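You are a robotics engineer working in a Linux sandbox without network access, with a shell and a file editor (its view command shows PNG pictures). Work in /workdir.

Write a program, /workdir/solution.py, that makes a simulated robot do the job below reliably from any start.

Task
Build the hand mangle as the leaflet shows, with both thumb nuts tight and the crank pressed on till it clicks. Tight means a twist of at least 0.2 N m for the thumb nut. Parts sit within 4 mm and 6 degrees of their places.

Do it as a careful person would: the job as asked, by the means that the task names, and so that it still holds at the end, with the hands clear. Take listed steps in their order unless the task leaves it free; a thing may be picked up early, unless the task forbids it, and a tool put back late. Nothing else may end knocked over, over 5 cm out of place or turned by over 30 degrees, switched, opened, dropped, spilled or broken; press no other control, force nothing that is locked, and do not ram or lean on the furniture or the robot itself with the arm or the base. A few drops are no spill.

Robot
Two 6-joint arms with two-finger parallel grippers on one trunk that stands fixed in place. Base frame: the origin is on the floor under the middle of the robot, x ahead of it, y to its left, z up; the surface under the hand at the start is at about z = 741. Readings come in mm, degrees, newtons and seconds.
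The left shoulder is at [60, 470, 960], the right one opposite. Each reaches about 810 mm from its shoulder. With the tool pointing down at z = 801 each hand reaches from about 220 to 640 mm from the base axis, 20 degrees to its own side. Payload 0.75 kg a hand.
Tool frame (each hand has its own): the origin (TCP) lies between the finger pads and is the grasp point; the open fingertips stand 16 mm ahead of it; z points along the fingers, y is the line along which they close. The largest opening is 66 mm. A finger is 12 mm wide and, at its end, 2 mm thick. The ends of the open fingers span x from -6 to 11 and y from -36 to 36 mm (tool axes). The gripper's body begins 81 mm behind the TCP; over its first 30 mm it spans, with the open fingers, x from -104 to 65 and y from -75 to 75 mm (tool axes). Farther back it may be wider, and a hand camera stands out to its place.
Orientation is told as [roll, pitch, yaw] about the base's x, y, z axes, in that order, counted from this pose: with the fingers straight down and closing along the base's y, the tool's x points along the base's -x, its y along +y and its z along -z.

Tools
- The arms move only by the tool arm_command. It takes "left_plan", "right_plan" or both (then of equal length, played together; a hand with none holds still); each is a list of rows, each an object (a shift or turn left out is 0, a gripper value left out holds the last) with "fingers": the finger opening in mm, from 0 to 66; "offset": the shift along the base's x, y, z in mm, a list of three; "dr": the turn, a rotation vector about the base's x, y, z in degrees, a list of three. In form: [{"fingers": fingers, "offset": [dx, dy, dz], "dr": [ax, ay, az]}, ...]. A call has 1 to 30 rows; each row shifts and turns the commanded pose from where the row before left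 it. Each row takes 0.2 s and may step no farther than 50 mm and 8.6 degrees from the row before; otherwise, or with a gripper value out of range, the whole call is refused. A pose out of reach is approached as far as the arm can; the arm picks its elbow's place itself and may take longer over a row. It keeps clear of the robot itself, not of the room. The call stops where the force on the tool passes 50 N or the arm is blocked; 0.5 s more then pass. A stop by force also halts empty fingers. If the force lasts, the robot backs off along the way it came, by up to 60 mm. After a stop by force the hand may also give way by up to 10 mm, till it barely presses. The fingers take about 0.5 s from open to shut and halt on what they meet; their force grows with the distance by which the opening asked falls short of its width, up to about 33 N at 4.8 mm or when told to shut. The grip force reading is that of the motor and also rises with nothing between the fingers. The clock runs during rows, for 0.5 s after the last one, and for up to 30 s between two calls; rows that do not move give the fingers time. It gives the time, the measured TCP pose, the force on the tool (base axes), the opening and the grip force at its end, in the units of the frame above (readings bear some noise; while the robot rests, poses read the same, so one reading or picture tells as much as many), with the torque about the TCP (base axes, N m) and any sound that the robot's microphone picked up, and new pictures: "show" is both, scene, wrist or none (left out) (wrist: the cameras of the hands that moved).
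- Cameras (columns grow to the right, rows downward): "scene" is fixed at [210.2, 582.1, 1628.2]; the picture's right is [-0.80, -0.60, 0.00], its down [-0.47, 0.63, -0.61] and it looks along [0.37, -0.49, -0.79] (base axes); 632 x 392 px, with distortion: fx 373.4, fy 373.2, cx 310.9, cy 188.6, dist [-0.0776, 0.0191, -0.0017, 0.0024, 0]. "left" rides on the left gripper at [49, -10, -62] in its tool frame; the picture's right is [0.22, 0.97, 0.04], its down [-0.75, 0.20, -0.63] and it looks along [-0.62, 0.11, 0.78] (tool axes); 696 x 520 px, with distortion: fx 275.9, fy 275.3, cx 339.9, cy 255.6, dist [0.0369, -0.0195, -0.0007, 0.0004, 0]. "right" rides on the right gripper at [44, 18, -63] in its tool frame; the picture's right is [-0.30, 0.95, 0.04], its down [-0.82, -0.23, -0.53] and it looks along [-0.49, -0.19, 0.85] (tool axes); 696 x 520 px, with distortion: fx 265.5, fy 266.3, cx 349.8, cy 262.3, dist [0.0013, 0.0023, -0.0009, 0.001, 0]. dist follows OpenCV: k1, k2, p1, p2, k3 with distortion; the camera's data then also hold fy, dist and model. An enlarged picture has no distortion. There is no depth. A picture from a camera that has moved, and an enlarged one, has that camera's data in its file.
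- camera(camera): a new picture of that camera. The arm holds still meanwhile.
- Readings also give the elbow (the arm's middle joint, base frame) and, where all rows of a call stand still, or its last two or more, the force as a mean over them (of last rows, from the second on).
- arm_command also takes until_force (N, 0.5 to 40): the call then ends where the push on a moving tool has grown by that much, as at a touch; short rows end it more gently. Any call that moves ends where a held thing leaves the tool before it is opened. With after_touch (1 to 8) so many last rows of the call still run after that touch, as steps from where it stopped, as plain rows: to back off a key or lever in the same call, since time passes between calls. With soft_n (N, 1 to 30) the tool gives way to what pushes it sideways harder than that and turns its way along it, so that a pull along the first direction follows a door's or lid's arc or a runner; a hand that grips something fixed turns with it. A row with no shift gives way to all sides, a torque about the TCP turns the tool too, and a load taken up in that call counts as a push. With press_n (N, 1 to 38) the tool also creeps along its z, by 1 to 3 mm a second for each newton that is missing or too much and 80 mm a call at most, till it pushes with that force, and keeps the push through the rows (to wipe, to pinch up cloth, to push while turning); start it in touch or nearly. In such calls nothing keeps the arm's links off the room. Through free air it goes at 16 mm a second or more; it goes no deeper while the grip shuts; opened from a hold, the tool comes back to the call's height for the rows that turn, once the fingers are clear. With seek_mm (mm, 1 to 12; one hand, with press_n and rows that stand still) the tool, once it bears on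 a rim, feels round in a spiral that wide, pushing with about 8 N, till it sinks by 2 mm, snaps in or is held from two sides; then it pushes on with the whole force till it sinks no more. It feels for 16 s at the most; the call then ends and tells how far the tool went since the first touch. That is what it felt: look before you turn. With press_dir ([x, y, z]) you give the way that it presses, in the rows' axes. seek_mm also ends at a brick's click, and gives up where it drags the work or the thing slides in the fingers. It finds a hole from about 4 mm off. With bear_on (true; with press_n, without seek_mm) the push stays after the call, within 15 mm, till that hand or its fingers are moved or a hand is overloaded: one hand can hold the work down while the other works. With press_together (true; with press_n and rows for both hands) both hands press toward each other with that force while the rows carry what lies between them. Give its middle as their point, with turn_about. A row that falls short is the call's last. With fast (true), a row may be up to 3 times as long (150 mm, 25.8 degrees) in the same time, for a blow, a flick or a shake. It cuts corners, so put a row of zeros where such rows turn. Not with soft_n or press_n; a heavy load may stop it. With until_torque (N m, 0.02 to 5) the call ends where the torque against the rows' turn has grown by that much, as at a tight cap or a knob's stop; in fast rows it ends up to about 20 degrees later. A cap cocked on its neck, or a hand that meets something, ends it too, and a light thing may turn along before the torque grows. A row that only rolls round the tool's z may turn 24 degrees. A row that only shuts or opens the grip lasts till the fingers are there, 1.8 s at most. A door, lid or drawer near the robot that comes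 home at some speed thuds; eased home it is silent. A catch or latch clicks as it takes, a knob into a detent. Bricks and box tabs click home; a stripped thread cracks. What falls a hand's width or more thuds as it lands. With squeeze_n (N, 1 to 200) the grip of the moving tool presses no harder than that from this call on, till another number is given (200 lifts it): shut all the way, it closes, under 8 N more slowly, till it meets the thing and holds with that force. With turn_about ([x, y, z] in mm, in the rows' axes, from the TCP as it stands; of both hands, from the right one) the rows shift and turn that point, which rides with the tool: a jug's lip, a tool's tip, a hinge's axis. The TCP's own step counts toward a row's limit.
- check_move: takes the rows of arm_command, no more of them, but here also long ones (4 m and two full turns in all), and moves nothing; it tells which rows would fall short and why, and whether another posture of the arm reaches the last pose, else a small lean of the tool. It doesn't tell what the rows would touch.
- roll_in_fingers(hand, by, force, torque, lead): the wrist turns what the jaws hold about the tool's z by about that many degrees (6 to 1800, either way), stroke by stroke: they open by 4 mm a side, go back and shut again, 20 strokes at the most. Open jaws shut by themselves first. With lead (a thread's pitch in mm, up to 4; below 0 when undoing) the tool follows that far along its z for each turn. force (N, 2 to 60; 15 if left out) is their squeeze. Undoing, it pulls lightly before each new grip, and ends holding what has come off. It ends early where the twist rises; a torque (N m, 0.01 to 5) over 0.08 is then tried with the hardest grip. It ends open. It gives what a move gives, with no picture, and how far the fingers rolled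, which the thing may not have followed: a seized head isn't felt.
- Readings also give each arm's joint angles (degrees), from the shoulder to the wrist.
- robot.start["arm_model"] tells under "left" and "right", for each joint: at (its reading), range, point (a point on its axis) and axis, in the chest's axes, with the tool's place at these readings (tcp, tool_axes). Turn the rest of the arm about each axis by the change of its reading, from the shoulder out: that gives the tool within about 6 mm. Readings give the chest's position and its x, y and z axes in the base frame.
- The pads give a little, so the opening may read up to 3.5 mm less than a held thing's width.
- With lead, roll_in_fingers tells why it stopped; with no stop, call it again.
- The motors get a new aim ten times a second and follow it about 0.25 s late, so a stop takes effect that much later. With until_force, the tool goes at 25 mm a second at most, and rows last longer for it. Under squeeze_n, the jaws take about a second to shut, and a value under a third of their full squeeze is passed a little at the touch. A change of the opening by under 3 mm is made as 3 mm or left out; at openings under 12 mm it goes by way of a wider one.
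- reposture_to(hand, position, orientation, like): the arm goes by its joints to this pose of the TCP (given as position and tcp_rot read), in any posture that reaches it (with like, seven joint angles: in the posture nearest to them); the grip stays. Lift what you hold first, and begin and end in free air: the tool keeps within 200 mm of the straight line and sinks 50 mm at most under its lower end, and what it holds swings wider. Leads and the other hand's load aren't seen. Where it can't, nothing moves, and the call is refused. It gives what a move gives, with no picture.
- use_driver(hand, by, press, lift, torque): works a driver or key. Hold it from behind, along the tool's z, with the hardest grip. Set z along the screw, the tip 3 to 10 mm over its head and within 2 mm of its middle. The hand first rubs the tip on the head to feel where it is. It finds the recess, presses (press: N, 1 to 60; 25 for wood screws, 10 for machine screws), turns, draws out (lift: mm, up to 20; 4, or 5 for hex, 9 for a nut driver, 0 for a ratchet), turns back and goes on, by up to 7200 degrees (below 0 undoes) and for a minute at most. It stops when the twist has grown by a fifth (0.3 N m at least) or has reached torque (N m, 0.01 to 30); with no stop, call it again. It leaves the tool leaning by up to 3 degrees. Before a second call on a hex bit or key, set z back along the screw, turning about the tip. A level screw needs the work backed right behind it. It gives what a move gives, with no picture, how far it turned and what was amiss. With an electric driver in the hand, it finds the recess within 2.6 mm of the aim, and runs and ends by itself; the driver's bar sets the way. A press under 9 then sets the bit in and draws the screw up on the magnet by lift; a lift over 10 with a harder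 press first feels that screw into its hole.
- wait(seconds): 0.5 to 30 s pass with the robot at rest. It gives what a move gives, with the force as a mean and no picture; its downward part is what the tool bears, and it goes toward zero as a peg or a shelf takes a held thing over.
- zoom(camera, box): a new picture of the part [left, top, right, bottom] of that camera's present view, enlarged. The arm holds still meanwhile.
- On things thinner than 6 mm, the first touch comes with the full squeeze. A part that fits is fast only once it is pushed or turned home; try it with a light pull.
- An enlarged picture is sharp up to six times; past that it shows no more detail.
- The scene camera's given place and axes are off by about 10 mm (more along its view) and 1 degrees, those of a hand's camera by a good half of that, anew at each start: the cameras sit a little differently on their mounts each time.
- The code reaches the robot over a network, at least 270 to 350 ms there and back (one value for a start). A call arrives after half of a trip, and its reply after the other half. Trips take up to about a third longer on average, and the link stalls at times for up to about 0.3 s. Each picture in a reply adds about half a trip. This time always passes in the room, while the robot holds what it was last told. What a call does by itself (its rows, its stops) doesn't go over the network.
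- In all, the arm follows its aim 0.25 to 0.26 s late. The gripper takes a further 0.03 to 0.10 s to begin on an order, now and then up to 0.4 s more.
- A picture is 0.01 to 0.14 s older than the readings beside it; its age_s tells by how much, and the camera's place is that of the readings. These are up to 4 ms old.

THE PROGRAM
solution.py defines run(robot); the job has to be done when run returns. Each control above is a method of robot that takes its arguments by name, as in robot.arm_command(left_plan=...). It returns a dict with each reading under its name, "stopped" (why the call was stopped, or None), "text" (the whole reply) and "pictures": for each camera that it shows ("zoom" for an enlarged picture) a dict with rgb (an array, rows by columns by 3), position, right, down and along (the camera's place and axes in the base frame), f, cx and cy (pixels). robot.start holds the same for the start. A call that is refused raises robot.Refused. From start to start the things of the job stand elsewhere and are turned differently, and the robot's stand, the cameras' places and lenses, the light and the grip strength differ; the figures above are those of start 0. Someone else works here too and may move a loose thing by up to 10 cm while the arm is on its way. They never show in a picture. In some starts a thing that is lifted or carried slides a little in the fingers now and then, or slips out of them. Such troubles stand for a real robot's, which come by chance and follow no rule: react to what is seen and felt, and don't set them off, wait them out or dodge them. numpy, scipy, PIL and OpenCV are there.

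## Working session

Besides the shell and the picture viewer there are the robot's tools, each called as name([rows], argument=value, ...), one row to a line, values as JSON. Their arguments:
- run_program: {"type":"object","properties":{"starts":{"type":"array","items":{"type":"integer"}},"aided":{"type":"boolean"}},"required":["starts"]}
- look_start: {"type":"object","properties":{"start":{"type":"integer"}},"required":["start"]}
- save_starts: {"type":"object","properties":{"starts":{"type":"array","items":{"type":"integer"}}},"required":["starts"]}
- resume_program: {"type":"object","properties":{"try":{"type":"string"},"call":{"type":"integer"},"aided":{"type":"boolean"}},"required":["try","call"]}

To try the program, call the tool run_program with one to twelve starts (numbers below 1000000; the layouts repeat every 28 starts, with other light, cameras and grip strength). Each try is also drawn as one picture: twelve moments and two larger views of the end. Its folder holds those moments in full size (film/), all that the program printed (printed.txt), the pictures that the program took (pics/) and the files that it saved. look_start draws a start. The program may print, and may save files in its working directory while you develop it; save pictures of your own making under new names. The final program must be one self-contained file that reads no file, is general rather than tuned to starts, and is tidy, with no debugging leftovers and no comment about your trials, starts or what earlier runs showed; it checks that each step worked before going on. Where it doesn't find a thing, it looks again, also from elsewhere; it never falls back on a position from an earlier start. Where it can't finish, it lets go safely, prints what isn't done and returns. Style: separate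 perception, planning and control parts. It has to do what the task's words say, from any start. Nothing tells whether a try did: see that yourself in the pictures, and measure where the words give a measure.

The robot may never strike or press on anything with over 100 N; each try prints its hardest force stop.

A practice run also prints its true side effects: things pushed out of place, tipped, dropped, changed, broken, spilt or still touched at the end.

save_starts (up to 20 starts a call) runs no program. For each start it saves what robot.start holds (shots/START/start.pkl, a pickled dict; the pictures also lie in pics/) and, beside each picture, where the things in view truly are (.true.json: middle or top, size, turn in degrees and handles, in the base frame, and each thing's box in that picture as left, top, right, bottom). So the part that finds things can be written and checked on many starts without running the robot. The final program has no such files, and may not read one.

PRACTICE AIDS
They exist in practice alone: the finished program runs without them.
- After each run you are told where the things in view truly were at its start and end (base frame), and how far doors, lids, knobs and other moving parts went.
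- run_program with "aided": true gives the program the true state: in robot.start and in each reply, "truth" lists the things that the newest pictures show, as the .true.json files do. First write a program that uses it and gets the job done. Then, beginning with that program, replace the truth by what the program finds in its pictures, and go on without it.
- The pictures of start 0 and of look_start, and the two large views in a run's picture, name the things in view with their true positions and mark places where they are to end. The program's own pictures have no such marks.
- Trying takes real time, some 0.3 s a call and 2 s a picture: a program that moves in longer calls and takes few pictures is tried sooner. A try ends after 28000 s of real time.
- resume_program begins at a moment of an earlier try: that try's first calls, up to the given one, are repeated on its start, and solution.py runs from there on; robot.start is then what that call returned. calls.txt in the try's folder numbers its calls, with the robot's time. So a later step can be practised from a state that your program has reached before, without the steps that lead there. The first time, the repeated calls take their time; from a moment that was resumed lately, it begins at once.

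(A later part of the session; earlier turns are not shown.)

```bash
cd /workdir; cat src/f2_plan.py src/i_job.py
```

```text
# =============================================================================
# Planning: carrying parts, by way of the table where one grip won't do
# =============================================================================

class FloorMap:
    """For each cell of the table, the height of the floor and how far it runs on level and free."""

    CELL = 3.0
    LOW, SIZE = np.array([150, -750]), (500, 230)

    def __init__(self, scene, bodies):
        self.height = np.zeros(self.SIZE, np.float32)
        for solid in (scene.the(kind).solids[0] for kind in FLOORS):
            self._paint(solid, solid.box[1][2])
        for solid in bodies:
            self._paint(solid, 0)
        self.free = sum(self.CELL * cv2.distanceTransform(np.uint8(self.height == height), cv2.DIST_L2, 5)
                        for height in np.unique(self.height)[1:])

    def _paint(self, solid, height):
        cells = np.rint((solid.vertices[:, :2] - self.LOW) / self.CELL).astype(np.int32)
        cv2.fillConvexPoly(self.height, cv2.convexHull(cells), float(height))

    def cells(self, points):
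        cells = np.clip(np.rint((points[..., :2] - self.LOW) / self.CELL).astype(int), 0, np.array(self.SIZE[::-1]) - 1)
        return cells[..., 1], cells[..., 0]


def footprint(points):
    """Points that cover the shadow of a set of points."""
    hull = points[ConvexHull(points[:, :2]).vertices] * (1, 1, 0)
    rim = np.concatenate([np.linspace(a, b, int(norm(b - a) / 12) + 1, endpoint=False) for a, b in zip(hull, np.roll(hull, 1, 0))])
    return np.concatenate([hull.mean(0) + share * (rim - hull.mean(0)) for share in (1, 0.6, 0.2)])


def free_stops(scene, thing, bodies):
    """Poses in which a part can be put down: for each turn of it, the roomiest one in each patch of the table."""
    kind = thing.kind
    chocks = [scene.the(LEFT_BOARD).solids[0]] if kind.shape.radius < 60 else []
    floor = FloorMap(scene, [*bodies, *chocks])
    patches = np.array(list(itertools.product(range(230, 680, 56), range(-616, 616, 56), [0])))
    places = patches[:, None] + np.array(list(itertools.product(range(0, 56, 14), range(0, 56, 14), [0])))
    stops = []
    for number, down in enumerate(kind.downs[1:] if kind is POST else kind.downs[:1 if thing.tilt < 0.7 else None]):
        for yaw in np.arange(0, kind.span(down) - 0.01, (15 if kind.shape.radius > 60 else 30) * DEG):
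            rest = turn(Z, yaw) @ kind.rest(down)
            free = floor.free[floor.cells(places[:, :, None] + footprint(apply(rest, kind.shape.vertices)))].min(2)
            for patch, gaps in zip(places, free):
                if gaps.max() >= 12:
                    place = patch[gaps.argmax()]
                    toll = 5 + 2 * shortfall(gaps.max(), 30, 12) + 3 * bool(number)
                    stops.append(Stop(shift(*place[:2], floor.height[floor.cells(place)]) @ rest, 12 * Z, toll))
    return stops


def meeting_stops(scene, kind):
    """Poses in which a part can be handed over."""
    turns = [turn(X, pitch * DEG) @ turn(Z, yaw) for pitch in range(-45, 46, 15) for yaw in (0, np.pi) if kind.waist]
    return [Stop(shift(*(330, 0, scene.level + 260) - apply(T, kind.waist)) @ T, Z, 7, giver=hand) for T in turns for hand in scene.hands.values()]


@dataclass
class Carry:
    """One pick and put: grip is the tool's pose on the part, goal the part's pose as it is left."""
    hand: Hand
    pinch: Pinch
    grip: np.ndarray
    source: Stop
    stop: Stop
    goal: np.ndarray

    def tool(self, T):
        """The tool's pose for taking the part where it has this pose."""
        return T @ inverse(self.source.pose) @ self.source.tools(self.grip[None])[0]


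def origins(thing):
    """The ways to take a part from where it lies: squarely, with little play, or askew."""
    way = thing.lift * Z
    skews = [skew for skew in itertools.product((0, -20, 20, -38, 38), (0, -12, 12, -22, 22)) if any(skew)]
    return [Stop(thing.pose, way), Stop(thing.pose, way, 2, play=7),
            *(Stop(thing.pose, way, 5 + (yaw / 20) ** 2 + (tilt / 12) ** 2, None, 18 + 0.4 * abs(yaw), (yaw * DEG, tilt * DEG))
              for yaw, tilt in skews)]


class Access:
    """The cheapest way to take a part in some room: its cost, and the balls that the hand sweeps."""

    def __init__(self, scene, thing, room):
        grips, self.cost, self.balls = Grips(scene, thing), np.inf, np.zeros((1, 4))
        for stop in origins(thing):
            costs = grips.costs(stop, room) + stop.toll if stop.toll < self.cost else self.cost
            if np.min(costs) < self.cost:
                hand, family, symmetry = np.unravel_index(costs.argmin(), (2, *grips.poses.shape[:2]))
                tool, balls = stop.tools(grips.poses[family])[symmetry], grips.hands[hand].gripper.balls(stop.opening(grips.pinches[family]))
                self.balls = np.concatenate([np.c_[apply(tool, balls[:, :3] - back * Z), balls[:, 3]] for back in (0, STANDOFF / 2, STANDOFF)])
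                self.cost = costs.min()

    def barred_by(self, solids):
        return Room.gaps(self.balls[None, :, :3], self.balls[:, 3], solids)[0] < 8


def plan_carries(scene, thing, goals, future=(), goal_room=None, direct=False):
    """The cheapest carries that bring a part to one of the goals.

    The search is a shortest path over stops; a stop's clearance is only worked out once a path leads through it.
    Given solids that will be there in future, the part is first put down clear of them.
    """
    grips, room, later = Grips(scene, thing), Room(scene, thing), Room(scene, thing, extra=future)
    starts = origins(thing)[:1 if thing.holder else None]
    stops, first, last = [*starts, *goals], len(starts), len(starts) + len(goals)
    exact = {0: grips.present()} if thing.holder else {}
    detour = bool(future) or bool(not direct and thing.holder and thing.holder.skew > 7 * DEG)
    costs = []

    def cheapest(most):
        table, tolls = np.array(costs), np.array([stop.toll for stop in stops])
        gives = np.repeat([[stop.giver is hand for hand in grips.hands] for stop in stops], len(grips.pinches), 1)
        taking, leaving = np.where(gives, np.inf, table), np.where(gives[:, ::-1], np.inf, table)
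        reached = np.where(np.arange(len(stops)) < first, tolls, np.inf)
        paths, best = [[] for _ in stops], (np.inf, [])
        for length in range(most):
            sources = (reached[:, None] + taking).argmin(0)
            totals = reached[sources] + taking[sources, np.arange(table.shape[1])] + leaving
            reached = np.where(gives.any(1) & bool(future and not length), np.inf, totals.min(1) + tolls)
            paths = [paths[sources[way]] + [(sources[way], way, end)] for end, way in enumerate(totals.argmin(1))]
            end = first + reached[first:last].argmin()
            if length >= detour and reached[end] < best[0]:
                best = (reached[end], paths[end])
            reached[:last] = np.inf
        return best

    def search(most):
        costs.extend(exact[n].min(1) if n in exact else grips.costs(stops[n]).min(1) + 0.4 for n in range(len(costs), len(stops)))
        while True:
            cost, path = cheapest(most)
            unchecked = {n for source, _, end in path for n in (source, end)} - set(exact)
            if not unchecked:
                return cost, path
            for n in unchecked:
                exact[n] = grips.costs(stops[n], room if n < first else (goal_room or room) if n < last else later)
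                costs[n] = exact[n].min(1)

    cost, path = search(1)
    if not direct and cost > np.min(costs[:first]) + np.min(costs[first:]) + 6:
        stops += free_stops(scene, thing, later.bodies) + meeting_stops(scene, thing.kind)
        if thing.kind is LONG_ROLLER and not thing.holder:
            stops.append(Stop(turn(Z, np.pi, thing.pose[:3, 3]) @ thing.pose, 15 * Z, 4))
        cost, path = search(4)
    carries = []
    for source, way, end in path:
        hand, family = divmod(way, len(grips.pinches))
        taken, left = (grips.poses[family, exact[n][way].argmin()] for n in (source, end))
        carries.append(Carry(grips.hands[hand], grips.pinches[family], taken, stops[source], stops[end], stops[end].pose @ left @ inverse(taken)))
    return carries


def plan_aside(scene, thing):
    """The best carry of a held part to anywhere on the table."""
    carries = plan_carries(scene, thing, free_stops(scene, thing, Room(scene, thing).bodies), direct=True)
    if not carries:
        raise Trouble(f'there is no room to put the {thing.kind.name} down')
    return carries[0]


def seat_stops(base, seat):
    return [Stop(base @ seat.place @ entry, base[:3, :3] @ (seat.way - entry[:3, 3]), norm(rotation_vector(entry)) / 2, seat, 5)
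            for entry in seat.entries]


def plan_base_shift(scene):
    """Where to slide the base so that the arms reach its top and what lies behind it, and the loose parts that lie in its way."""
    base = scene.the(BASE)
    loose = [thing for thing in scene.things if thing.loose]
    room = Room(scene, *(thing for thing in scene.things if thing.kind not in FIXTURES))
    floor, points = FloorMap(scene, room.bodies), footprint(BASE.shape.vertices)
    least = min(floor.free[floor.cells(apply(base.pose, points))].min(), 9)
    into_table = inverse(scene.the(TABLE).pose)
    walled_in = [Access(scene, thing, room) for thing in loose if Access(scene, thing, Room(scene, *loose)).cost > 10]

    def strain(T):
        left, right = (apply(inverse(T), hand.linkage.shoulder) for hand in scene.hands.values())
        excess = [(norm(left - (-POST_X, POST_Y, 430)) - 595) / 20, (norm(right - (POST_X, POST_Y, 430)) - 595) / 25,
                  (norm(left[:2] - (0, AXLE_Y)) - 560) / 18, (120 - apply(into_table @ T, (0, -65, 0))[1]) / 25]
        return (np.maximum(excess, 0) ** 2).sum()

    def hindrance(T):
        return 8 * sum(access.barred_by(BASE.shape.placed(T)) for access in walled_in)

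    options = []
    for x, y, yaw in itertools.product(range(-200, 41, 10), range(-80, 161, 10), np.arange(-24, 25, 4) * DEG):
        T = moved(base.pose, np.array([x, y, 0, 0, 0, yaw]), base.pose[:3, 3])
        if floor.free[floor.cells(apply(T, points))].min() >= least:
            options.append((strain(T) + 2 + np.hypot(x, y) / 100 + abs(yaw) * 3, T))
    best = (strain(base.pose) + hindrance(base.pose), base.pose, [])
    for cost, T in sorted(options, key=lambda option: option[0]):
        if cost > best[0]:
            break
        way = np.concatenate([apply(blend(base.pose, T, share), points) for share in (0.25, 0.5, 0.75)])
        if floor.free[floor.cells(way)].min() >= least - FloorMap.CELL:
            lane = base_lane(base.pose, T)
            blocking = [thing for thing in loose if lane.distance(apply(thing.pose, thing.kind.shape.skin)).min() < 0]
            best = min(best, (cost + hindrance(T) + 0.6 * len(blocking), T, blocking), key=lambda option: option[0])
    return best[1:]


def base_lane(*poses):
    """The space that the base needs to slide between these poses."""
    return Solid(np.concatenate([apply(T, corners((-156, -78, -20), (156, 72, 60))) for T in poses]))


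def plan_base_grips(scene, goal):
    """For each hand, a carry that holds the base by the pedestal on its side."""
    base = scene.the(BASE)
    grips, room = Grips(scene, base), Room(scene, base)
    source, stop = Stop(base.pose, Z), Stop(goal, Z)
    sides = np.sign([pinch.point[0] for pinch in grips.pinches])
    carries = []
    for number, (hand, side) in enumerate(zip(grips.hands, (-1, 1))):
        costs = (grips.costs(source, room) + grips.costs(stop, Room(scene, base))).reshape(2, -1)[number]
        family = np.where(sides == side, costs, np.inf).argmin()
        if sides[family] != side or np.isinf(costs[family]):
            raise Trouble(f"the {hand.name} hand can't take hold of the base")
        carries.append(Carry(hand, grips.pinches[family], grips.poses[family, 0], source, stop, goal))
        room.bodies += [solid.placed(carries[-1].tool(base.pose)) for solid in hand.gripper.solids(WIDEST)]
    return carries


def plan_brace(scene, hand):
    """The pose, against the base, in which the shut fingertips of a hand bear on a front corner of its plate."""
    corner = shift(-POST_X * np.sign(hand.linkage.shoulder[1]), -40, 12)
    holds = np.array([corner @ leaning(0, 0, 0, *angles) @ shift(-PAD_MIDDLE, 0, -FINGERTIP)
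                      for angles in itertools.product(range(0, 360, 20), (15, 25, 35, 45), range(0, 360, 30))])
    path = [scene.the(BASE).pose @ holds @ shift(z=-back) for back in (0, 25, STANDOFF)]
    costs = shortfall(Linkage.slack(hand.posture(np.array(path))).min(0), 2, 0.7) + (lean_of(holds[:, :3, 2]) / (30 * DEG)) ** 2
    room = Room(scene, scene.the(BASE), extra=scene.the(BASE).solids[1:] + scene.other(hand).solids)
    good = np.isfinite(costs)
    if good.any():
        costs[good] += 4 * shortfall(np.min([room.clearance(hand, tools[good], hand.gripper.balls(13))[0] for tools in path], 0), 18, 6)
    if np.isinf(costs.min()):
        raise Trouble(f"the {hand.name} hand can't hold the base down")
    return holds[costs.argmin()]


def plan_stroke(scene, nut):
    """The hand that turns a nut best, and its tool's poses through a clockwise stroke, against the nut's middle."""
    room, best = Room(scene, nut), (0, None, None)
    for hand, lean in itertools.product(scene.hands.values(), range(-40, 41, 4)):
        grip = shift(z=3) @ leaning(0, 0, 0, 0, lean) @ shift(z=6 - FINGERTIP)
        grips = np.array([turn(Z, -angle * DEG) @ grip for angle in range(0, 600, 8)])
        tools = shift(*nut.middle) @ grips
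        postures = hand.posture(tools)
        good = (Linkage.slack(postures) > 0.8) & (np.abs(np.gradient(postures, axis=0)).max(1) < 20 * DEG)
        if good.any():
            good[good] = room.clearance(hand, tools[good], hand.gripper.balls(45))[0] > 4
        for first, end in np.flatnonzero(np.diff(np.r_[0, good, 0])).reshape(-1, 2):
            spare = max(end - first - 28, 0) // 2
            stroke = grips[first + spare:end - spare]
            best = max(best, (len(stroke) / (15 + abs(lean)), hand, stroke), key=lambda option: option[0])
    if not best[0]:
        raise Trouble('no hand can turn the thumb nut')
    return best[1:]


def swing_of(crank):
    """The angle of the fitted crank against hanging down."""
    return np.arctan2(-crank.local[1, 2], crank.local[2, 2])


def plan_swing(scene, crank):
    """A carry that turns the fitted crank as far toward hanging down as one grip allows, and the angle by which it does."""
    grips, room = Grips(scene, crank), Room(scene, crank)
    angles = np.linspace(0, -swing_of(crank), int(abs(swing_of(crank)) / (15 * DEG)) + 2)
    stops = [Stop(crank.pose @ turn(X, angle), crank.pose[:3, 0], seat=crank.seat) for angle in angles]
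    costs = np.cumsum([grips.costs(stop, room)[:, 0] for stop in stops], 0)
    last = np.isfinite(costs.min(1)).sum() - 1
    if last < 1:
        raise Trouble('no hand can turn the crank')
    own = 3 * np.nan_to_num(grips.own.ravel(), posinf=0)
    hand, family = divmod((costs[last] / (last + 1) - own).argmin(), len(grips.pinches))
    return Carry(grips.hands[hand], grips.pinches[family], grips.poses[family, 0], stops[0], stops[last], stops[last].pose), angles[last]
# =============================================================================
# The job
# =============================================================================

VIEWS = {'right': [(290, -490, 1070, -140, 5, 130), (450, -560, 1100, -180, 0, 90), (350, -100, 1070, -30, 35, 170),
                   (390, -140, 1060, -10, 30, -20), (440, 0, 1040, 100, 40, 150), (560, -170, 1100, 60, 30, 140),
                   (520, -230, 1040, 110, 50, -160), (400, -270, 1050, 60, 50, -170), (340, -340, 1080, -80, 10, -170)],
         'left': [(500, 480, 1060, 110, 5, -150), (500, 140, 1040, 30, 40, 140), (380, 120, 1030, 60, 25, 170),
                  (350, 0, 1030, -30, 40, 0), (390, 130, 1050, -100, 45, -120), (480, 190, 1080, -90, 50, 170),
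                  (290, 430, 1100, -80, 50, -110)]}


class Job:
    def __init__(self, robot):
        self.scene, self.steps, self.arms = Scene(robot.start), leaflet_steps(), {}
        for hand in self.scene.hands.values():
            self.arms[hand] = Arm(robot, self.scene, hand, self.arms.values())
        self.lost = True

    def arm_for(self, hand):
        """This hand's arm, with the other one out of its way."""
        for arm in self.arms.values():
            if arm.hand is not hand:
                arm.park()
        return self.arms[hand]

    def tour(self, hand):
        """Pictures of the whole table from a hand's camera."""
        arm, pictures = self.arm_for(hand), []
        arm.park()
        arm.fingers(WIDEST)
        for view in VIEWS[hand.name]:
            arm.travel(leaning(*view))
            pictures.append(arm.robot.camera(camera=hand.name)['pictures'][hand.name])
        arm.park()
        return pictures

    def close_ups(self, things):
        """Pictures of some things from nearby and from several sides."""
        for hand, arm in self.arms.items():
            for thing in () if hand.held else things:
                for view in plan_views(self.scene, hand, thing, 160 + 0.8 * thing.kind.shape.radius, 3):
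                    self.arm_for(hand).travel(view)
                    yield arm.snap()

    def survey(self):
        """Finds the base, the parts and the table; later on, finds again what has moved, and takes a closer look at that."""
        scene, first, shots = self.scene, len(self.scene.things) < 2, []
        for hand in reversed(self.arms):
            if not hand.held:
                pictures = self.tour(hand)
                if first:
                    hand.align_camera(pictures)
                shots += [Shot(hand, data) for data in pictures]
        if first:
            scene.explore(shots)
        doubtful = [] if first else scene.recheck(shots)
        shots += self.close_ups(doubtful + [scene.the(board) for board in BOARDS if scene.missing()])
        scene.find_anew(shots, [thing for thing in doubtful if thing.loose or not scene.stays(shots, thing)])
        for thing in scene.things:
            thing.missed = False
        self.lost = False

    def carry(self, thing, *demands):
        """Takes a part and puts it down again, as the first carry of its plan says; returns False if there is no plan."""
        for _ in range(7):
            carries = plan_carries(self.scene, thing, *demands)
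            if not carries:
                break
            arm = self.arm_for(carries[0].hand)
            if not thing.holder:
                pick(arm, thing, carries[0])
            elif carries[0].stop.giver:
                hand_over(arm, self.arms[carries[1].hand], thing, *carries[:2])
            else:
                put(arm, thing, carries[0])
                return True
        if carries or thing.holder:
            raise Trouble(f'no hand gets a useful hold of the {thing.kind.name}')
        return False

    def pairs(self):
        """The empty seats in their order, each with the part that is to go there, or None."""
        pairs = []
        for step in self.steps:
            seats = [seat for seat in step if not self.scene.part_in(seat)]
            parts = [thing for thing in self.scene.things if thing.kind is step[0].kind and thing.loose]
            pairs += zip(seats, sorted(parts, key=lambda thing: (not thing.holder, -thing.middle[1])) + [None, None])
        return pairs

    def lay_out(self, site, blocking=(), lanes=()):
        """Moves the blocking parts out of some lanes, and those that the mangle would wall in if it were built on this site."""
        scene, pairs = self.scene, [pair for pair in self.pairs() if pair[1]]
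        for seat, thing in pairs:
            before = itertools.takewhile(lambda other: other is not seat, itertools.chain(*self.steps))
            built = BASE.shape.placed(site) + [solid for other in before for solid in other.kind.shape.placed(site @ other.place)]
            bare = Room(scene, *(other for other in scene.things if other.kind not in FIXTURES), extra=built)
            later = Access(scene, thing, bare).cost
            if thing in blocking or (later > 4 and later > Access(scene, thing, Room(scene, thing)).cost + 3):
                self.carry(thing, seat_stops(site, seat), [*built, *lanes], bare)

    def make_room(self):
        """Slides the base into good reach."""
        base = self.scene.the(BASE)
        site, blocking = plan_base_shift(self.scene)
        if not np.allclose(site, base.pose, atol=5):
            self.lay_out(site, blocking, [base_lane(base.pose, site)])
            slide_base(list(self.arms.values()), self.scene, site)

    def clear_way(self, thing):
        """Moves the parts that keep the hands from a thing."""
        scene = self.scene
        access = Access(scene, thing, Room(scene, *scene.lying()))
        blocking = [other for other in scene.lying() if other is not thing and access.barred_by(other.solids)]
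        if not blocking:
            raise Lost(f'no hand can bring the {thing.kind.name} to its place')
        self.lay_out(scene.the(BASE).pose, blocking, [Solid(np.r_[access.balls[:, :3], corners(thing.middle - 50, thing.middle + 50)])])

    def fill(self, seat):
        """Brings a part into a seat unless there is one, and returns it."""
        for _ in range(7):
            if self.scene.part_in(seat):
                return self.scene.part_in(seat)
            thing = dict(self.pairs())[seat]
            if thing is None:
                raise Lost(f"the {seat.kind.name} isn't to be seen")
            if not self.carry(thing, seat_stops(self.scene.the(BASE).pose, seat)):
                self.clear_way(thing)
        raise Trouble(f"the {seat.kind.name} doesn't get nearer to its place")

    def tighten(self, seat):
        nut = self.fill(seat)
        hand, stroke = plan_stroke(self.scene, nut)
        screw_down(self.arm_for(hand), nut, stroke)

    def hang(self, seat):
        crank = self.fill(seat)
        for _ in range(6):
            if abs(swing_of(crank)) < 3.5 * DEG:
                return
            carry, angle = plan_swing(self.scene, crank)
            swing(self.arm_for(carry.hand), crank, carry, angle)
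        raise Trouble("the crank doesn't hang down")

    def free_hands(self, wholly):
        """Lets go of all but a carried part, and of that too if asked or if it isn't seen in the fingers."""
        for hand, arm in self.arms.items():
            if hand.emptied:
                self.scene.drop(hand)
            if arm.shut and not hand.held:
                let_go(arm, min(hand.opening + 14, WIDEST))
        for hand, arm in self.arms.items():
            if hand.held and (wholly or self.scene.observe(arm.snap(), hand.held)):
                self.lost = True
                lay_aside(self.arm_for(hand))

    def attempt(self, action, *arguments, tries=7):
        """Does something, and after a trouble puts things right and tries again; returns whether it has worked."""
        for number in range(tries):
            try:
                self.free_hands(wholly=number % 2 == 0)
                if self.lost or any(thing.missed for thing in self.scene.things):
                    self.survey()
                action(*arguments)
                return True
            except Trouble as trouble:
                print('Trouble:', trouble)
                self.lost |= isinstance(trouble, Lost)
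        return False

    def build(self):
        """Goes through the leaflet's steps, as far as they can be done."""
        self.attempt(self.make_room, tries=4)
        for step in self.steps:
            self.attempt(lambda: self.lay_out(self.scene.the(BASE).pose), tries=2)
            if not all(self.attempt(self.fill, seat) for seat in step):
                return
            for seat in step:
                if seat.kind in (NUT, CRANK):
                    self.attempt(self.tighten if seat.kind is NUT else self.hang, seat, tries=4)

    def stand_clear(self):
        for action in (lambda: self.free_hands(wholly=True), *(arm.park for arm in self.arms.values())):
            try:
                action()
            except Trouble as trouble:
                print('Trouble:', trouble)

    def undone(self):
        for seat in itertools.chain(*self.steps):
            part = self.scene.part_in(seat)
            if not part or (part.kind is not CRANK and part.misfit > 2):
                yield f"a {seat.kind.name} isn't in its place"
            elif part.kind is NUT and not part.fast:
                yield "a thumb nut isn't tight"


def run(robot):
    job = Job(robot)
    try:
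        job.build()
    finally:
        job.stand_clear()
        undone = list(job.undone())
        print('Not done: ' + '; '.join(undone) if undone else 'The mangle is built.')
```

```bash
cd /workdir; cat src/g1_servo.py src/g2_arm.py src/h2_fasten.py
```

```text
# =============================================================================
# Control: moving the arms
# =============================================================================

class Servo:
    """Learns how far the soft joints trail their command, and commands them so that they end where they should.

    A joint trails by its sag under the arm's and the load's weight, by its play against the way it last moved, and by
    a rest that holds till it turns back. A Kalman filter tracks these, and the error of the command as it is counted here.
    """

    GIVE = np.array([1.3, 0.44, 0.35, 3.0, 1.2, 3.0]) * DEG
    SCATTER = np.array([0.07, 0.16, 0.16, 0.08, 0.1, 0.08]) * DEG
    REST = np.arange(18, 24)

    def __init__(self, linkage, q):
        self.linkage = linkage
        sag, play = [0, 0.16, 0.16, 0.75, 0.45, 2.0], [0.11, 0.58, 0.42, 0.17, 0.2, 0.16]
        self.state = np.r_[np.zeros(6), sag, play, np.zeros(7)] * DEG
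        self.covariance = np.diag((0.25 * self.state) ** 2)
        self.heading = np.zeros(6)
        self.command, self.mass = None, 0.0
        self.restart(q)

    def _terms(self, q):
        """The matrix that turns the state into each joint's lag."""
        own, load = self.linkage.weights(q)
        friction = np.r_[1, 0.5 + 0.115 * abs(own[1] + self.state[-1] * load[1]), 1, 1, 1, 1]
        return np.c_[np.zeros((6, 6)), np.diag(own), -np.diag(friction * self.heading), np.eye(6), self.GIVE * load]

    def _forget(self, index, doubts):
        self.covariance[index, :] = self.covariance[:, index] = 0
        self.covariance[index, index] = np.square(doubts)

    def _fade(self, keep):
        self.state[self.REST] *= keep
        self.covariance[self.REST] *= keep[:, None]
        self.covariance[:, self.REST] *= keep
        self.covariance[self.REST, self.REST] += (1 - keep ** 2) * self.SCATTER ** 2

    def restart(self, q):
        """Works the commanded pose out anew from a posture, after a call that has changed it by itself."""
        self.command = self.linkage.tool(q - self._terms(q) @ self.state)
        self._forget(np.arange(6), errors(5, 0.8))

    def carry(self, mass):
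        self.state[-1] = self.mass = mass
        self._forget([-1], 0.3 * mass)

    @property
    def aim(self):
        """The posture in which the arm would rest in free air."""
        q = self.linkage.joints(self.command)
        return q + self._terms(q + self._terms(q) @ self.state) @ self.state

    def rows(self, postures):
        """The rows of an arm command that lead from the aim through these postures."""
        rows, before = [], self.aim
        for q in postures:
            turned = ((q - before) * self.heading <= 0) & (np.abs(q - before) > 0.06 * DEG)
            self.heading = np.where(turned, np.sign(q - before), self.heading)
            q = np.where((q - before) * self.heading > 0, q, before)
            self._fade(~turned * np.exp(-norm(q - before) / (25 * DEG)))
            command = self.linkage.tool(q - self._terms(q) @ self.state)
            step = twist_between(self.command, command, self.command[:3, 3])
            pieces = int(max(norm(step[:3]) / 49.5, norm(step[3:]) / (8.5 * DEG))) + 1
            rows += pieces * [{'offset': (step[:3] / pieces).tolist(), 'dr': (step[3:] / pieces / DEG).tolist()}]
            self.covariance[:3, :3] += np.eye(3) * (0.012 + 0.002 * norm(step[:3]))
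            self.covariance[3:6, 3:6] += np.eye(3) * (0.03 * DEG) ** 2
            self.command, before = command, q
        return rows

    def learn(self, q):
        """Takes in the posture at which a move through free air has ended; an unlikely one counts for less."""
        to_joints = np.linalg.solve(self.linkage.jacobian(q, self.command[:3, 3]),
                                    block_diag(np.eye(3), self.command[:3, :3]))
        terms = np.c_[to_joints, self._terms(q)[:, 6:]]
        noise = to_joints * errors(0.33, 0.12)
        spread = terms @ self.covariance @ terms.T + noise @ noise.T
        surprise = wrap(q - self.aim)
        spread *= max(1, surprise @ np.linalg.solve(spread, surprise) / 20) ** 2
        gain = np.linalg.solve(spread, terms @ self.covariance).T
        self.state += gain @ surprise
        self.covariance -= gain @ spread @ gain.T
        self.command = shift(*self.state[:3]) @ self.command @ pose(rotation=rotation_matrix(self.state[3:6]))
        self.state[:6] = 0
class Arm:
    """Moves one hand, and keeps the scene told of it."""

    ROWS = 30

    def __init__(self, robot, scene, hand, pair):
        self.robot, self.scene, self.hand, self.pair = robot, scene, hand, pair
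        self.reading = hand.joints.reading
        self.servo = Servo(hand.linkage, self.reading)
        self.home = leaning(280, np.sign(hand.linkage.shoulder[1]) * 500, 1100, 0, 0)
        self.reply = self.shot = None
        self.clicked = self.shut = False

    @property
    def other(self):
        return next(arm for arm in self.pair if arm is not self)

    def take_in(self, reply):
        hand = self.hand
        self.reply, self.reading = reply, hand.linkage.joints(tool_reading(reply, hand.name))
        hand.opening = reply[hand.name + '_gripper_width']
        hand.follow(self.reading)
        if reply['stopped']:
            self.servo.restart(self.reading)

    def command(self, plans, **until):
        """Plays plans; returns True if they were ended early, which is a trouble unless a condition for it is given."""
        try:
            reply = self.robot.arm_command(**plans, **until)
        except self.robot.Refused as refusal:
            for arm in self.pair:
                arm.servo.restart(arm.reading)
            raise Trouble(f'a move is refused: {refusal}') from refusal
        for arm in self.pair:
            arm.take_in(reply)
        self.clicked |= any(sound in str(reply.get('heard')) for sound in ('snap', 'click'))
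        if reply['stopped'] and (not until or 'limit' in reply['stopped']):
            raise Lost(reply['stopped'])
        if self.hand.emptied:
            raise Lost(f'the {self.hand.held.kind.name} has slipped out of the fingers')
        return bool(reply['stopped'])

    def send(self, rows, **until):
        return any(self.command({self.hand.name + '_plan': rows[first:first + self.ROWS]}, **until) for first in range(0, len(rows), self.ROWS))

    @property
    def aim(self):
        """The pose in which the tool would rest in free air."""
        return self.hand.tool_at(self.servo.aim)

    def line(self, tools, pace):
        """Postures that lead straight from pose to pose, by about pace mm each, as far as the arm reaches."""
        path = [self.aim]
        for tool in tools:
            start = path[-1]
            twist = twist_between(start, tool, start[:3, 3])
            count = int(max(norm(twist[:3]), 150 * norm(twist[3:])) / pace) + 1
            path += [blend(start, tool, (step + 1) / count) for step in range(count)]
        postures = self.hand.posture(np.array(path))
        slack = Linkage.slack(postures)
        for first in np.flatnonzero(slack < min(slack[0] - 0.1, -0.1))[:1]:
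            postures[first:] = postures[first - 1]
        return postures[1:]

    def follow(self, postures):
        """Goes through these postures; with a load too heavy for the shoulder to lift, the hand tilts a little instead."""
        linkage, q, postures = self.hand.linkage, self.servo.aim, np.array(postures)
        if linkage.burden(q, self.servo.mass) > 0.95:
            axes, _, tool = linkage.chain(q)
            tilt = np.linalg.solve(linkage.jacobian(q, tool[:3, 3]), np.r_[0, 0, 0, axes[1]])
            lowest = np.maximum.accumulate(np.maximum(postures[:, 1], q[1]))
            postures += np.outer(lowest - postures[:, 1], tilt / tilt[1])
        self.send(self.servo.rows(postures))

    def push(self, *tools, pace=7):
        """Aims at these poses in turn, though the hand may be in touch with something."""
        self.follow(self.line(tools, pace))

    def glide(self, *tools, pace=15):
        """Goes straight through free air."""
        self.push(*tools, pace=pace)
        self.servo.learn(self.reading)

    def run_up(self, tool, onward):
        """Comes to a pose with each joint already moving as it will onward, so that its play is taken up."""
        *postures, last = self.line([shift(*-4 * onward) @ tool], 8)
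        end = self.hand.posture(tool)
        back = last - 0.35 * DEG * np.sign(end - last)
        self.follow([*postures, back, *np.linspace(back, end, 4)])
        self.servo.learn(self.reading)

    def travel(self, tool, short_by=0):
        """Goes to a pose by a free route, or till it is within some distance of it."""
        route = plan_route(self.scene, self.hand, self.servo.aim, self.hand.posture(tool))
        far = np.flatnonzero(norm((self.hand.tool_at(route) - tool)[:, :3, 3], axis=1) >= short_by)
        if len(far):
            self.send(self.servo.rows(route[:far[-1] + 1]))
            self.servo.learn(self.reading)

    def park(self):
        if norm((self.hand.tool.pose - self.home)[:3, 3]) > 30:
            self.travel(self.home)

    def relax(self):
        """Stops pressing on whatever the hand touches."""
        self.send(self.servo.rows([self.reading]))

    def press(self, tool, point, way, force):
        """Presses one way with a point of the tool, harder and harder, up to a force or a click.

        Each soft joint is aimed as far beyond the tool's pose as its share of the load asks, so that the tool doesn't twist.
        """
        q = self.hand.posture(tool)
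        give = Servo.GIVE * (way @ self.hand.linkage.jacobian(q, point)[:3]) / 1000
        for load in np.arange(4, force, 3):
            if self.clicked or -way @ self.reply[self.hand.name + '_ft_force'] > force:
                break
            self.follow(np.linspace(self.servo.aim, q + load * give, 5)[1:])

    def fingers(self, opening):
        self.shut, self.clicked = not opening, False
        if abs(opening - self.hand.opening) > 2:
            self.send([{'fingers': opening}])

    def snap(self):
        name = self.hand.name
        self.shot = Shot(self.hand, self.robot.camera(camera=name)['pictures'][name])
        self.reading = self.shot.reading
        self.hand.follow(self.reading)
        return self.shot

    def look(self, *wanted):
        """Takes a picture into the scene, and makes sure that these things are where they should be."""
        for thing in self.scene.observe(self.snap(), *wanted):
            raise Lost(f"the {self.hand.name} camera doesn't show the {thing.kind.name} in its place")
# =============================================================================
# Control: fastening
# =============================================================================

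TIGHT = 0.3


def bears_twist(arm):
    """Turns the held nut on by small steps, and tells whether it then stands against the wanted twist."""
    for _ in range(4):
        arm.send([{'dr': [0, 0, -3]}], until_torque=2 * TIGHT)
        if arm.hand.opening > 20 and arm.reply[arm.hand.name + '_torque'][2] >= TIGHT:
            return True
    return False


def turn_once(arm, nut, stroke):
    """Gives a nut one stroke; returns True if it has got tight, and else goes back for the next."""
    scene, hand = arm.scene, arm.hand
    scene.sway()
    scene.estimate.loosen({nut: 1}, nut.middle, freedom(nut.middle, (0, 0, 2)))
    arm.look(nut, scene.the(BASE))
    arm.push(shift(*nut.middle) @ stroke[0])
    arm.fingers(0)
    if abs(hand.opening - NUT.pinches[0].width) < 3:
        rows = arm.servo.rows(hand.posture(shift(*nut.middle - 1.5 * Z) @ stroke[1:]))
        if arm.send(rows, until_torque=TIGHT) and bears_twist(arm):
            return True
    arm.fingers(45)
    back = hand.posture(shift(*nut.middle) @ stroke)
    arm.follow(back[norm(back - arm.reading, axis=1).argmin()::-1])
    arm.servo.learn(arm.reading)
    return False


def screw_down(arm, nut, stroke):
    """Turns a nut stroke by stroke till it is tight."""
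    scene, hand = arm.scene, arm.hand
    arm.fingers(WIDEST)
    scene.sway()
    arm.travel(shift(*nut.middle) @ stroke[0], short_by=50)
    arm.look(nut)
    arm.travel(shift(*nut.middle) @ stroke[0])
    try:
        for _ in range(500 // len(stroke)):
            nut.fast = nut.fast or turn_once(arm, nut, stroke)
    finally:
        arm.fingers(45)
        arm.park()
    if not nut.fast:
        raise Trouble("a thumb nut doesn't get tight")


def swing(arm, crank, carry, angle):
    """Turns the fitted crank about its axle by this angle."""
    start = swing_of(crank)
    if not reach_for(arm, crank, carry):
        return
    grip(arm, crank, carry)
    hold = inverse(crank.pose) @ arm.hand.tool.pose
    arm.push(*(crank.pose @ turn(X, step) @ hold for step in np.linspace(0, angle + wrap(start - swing_of(crank)), 12)))
    arm.relax()
    before, after = (apply(T, (PAD_MIDDLE, 0, FINGERTIP - carry.pinch.depth))[1:] for T in (hold, inverse(crank.pose) @ arm.hand.tool.pose))
    crank.local = crank.local @ turn(X, np.arctan2(*before) - np.arctan2(*after))
    arm.scene.unsettle(crank, 0.5)
    let_go(arm, carry.stop.opening(carry.pinch))
    arm.look(crank)
```

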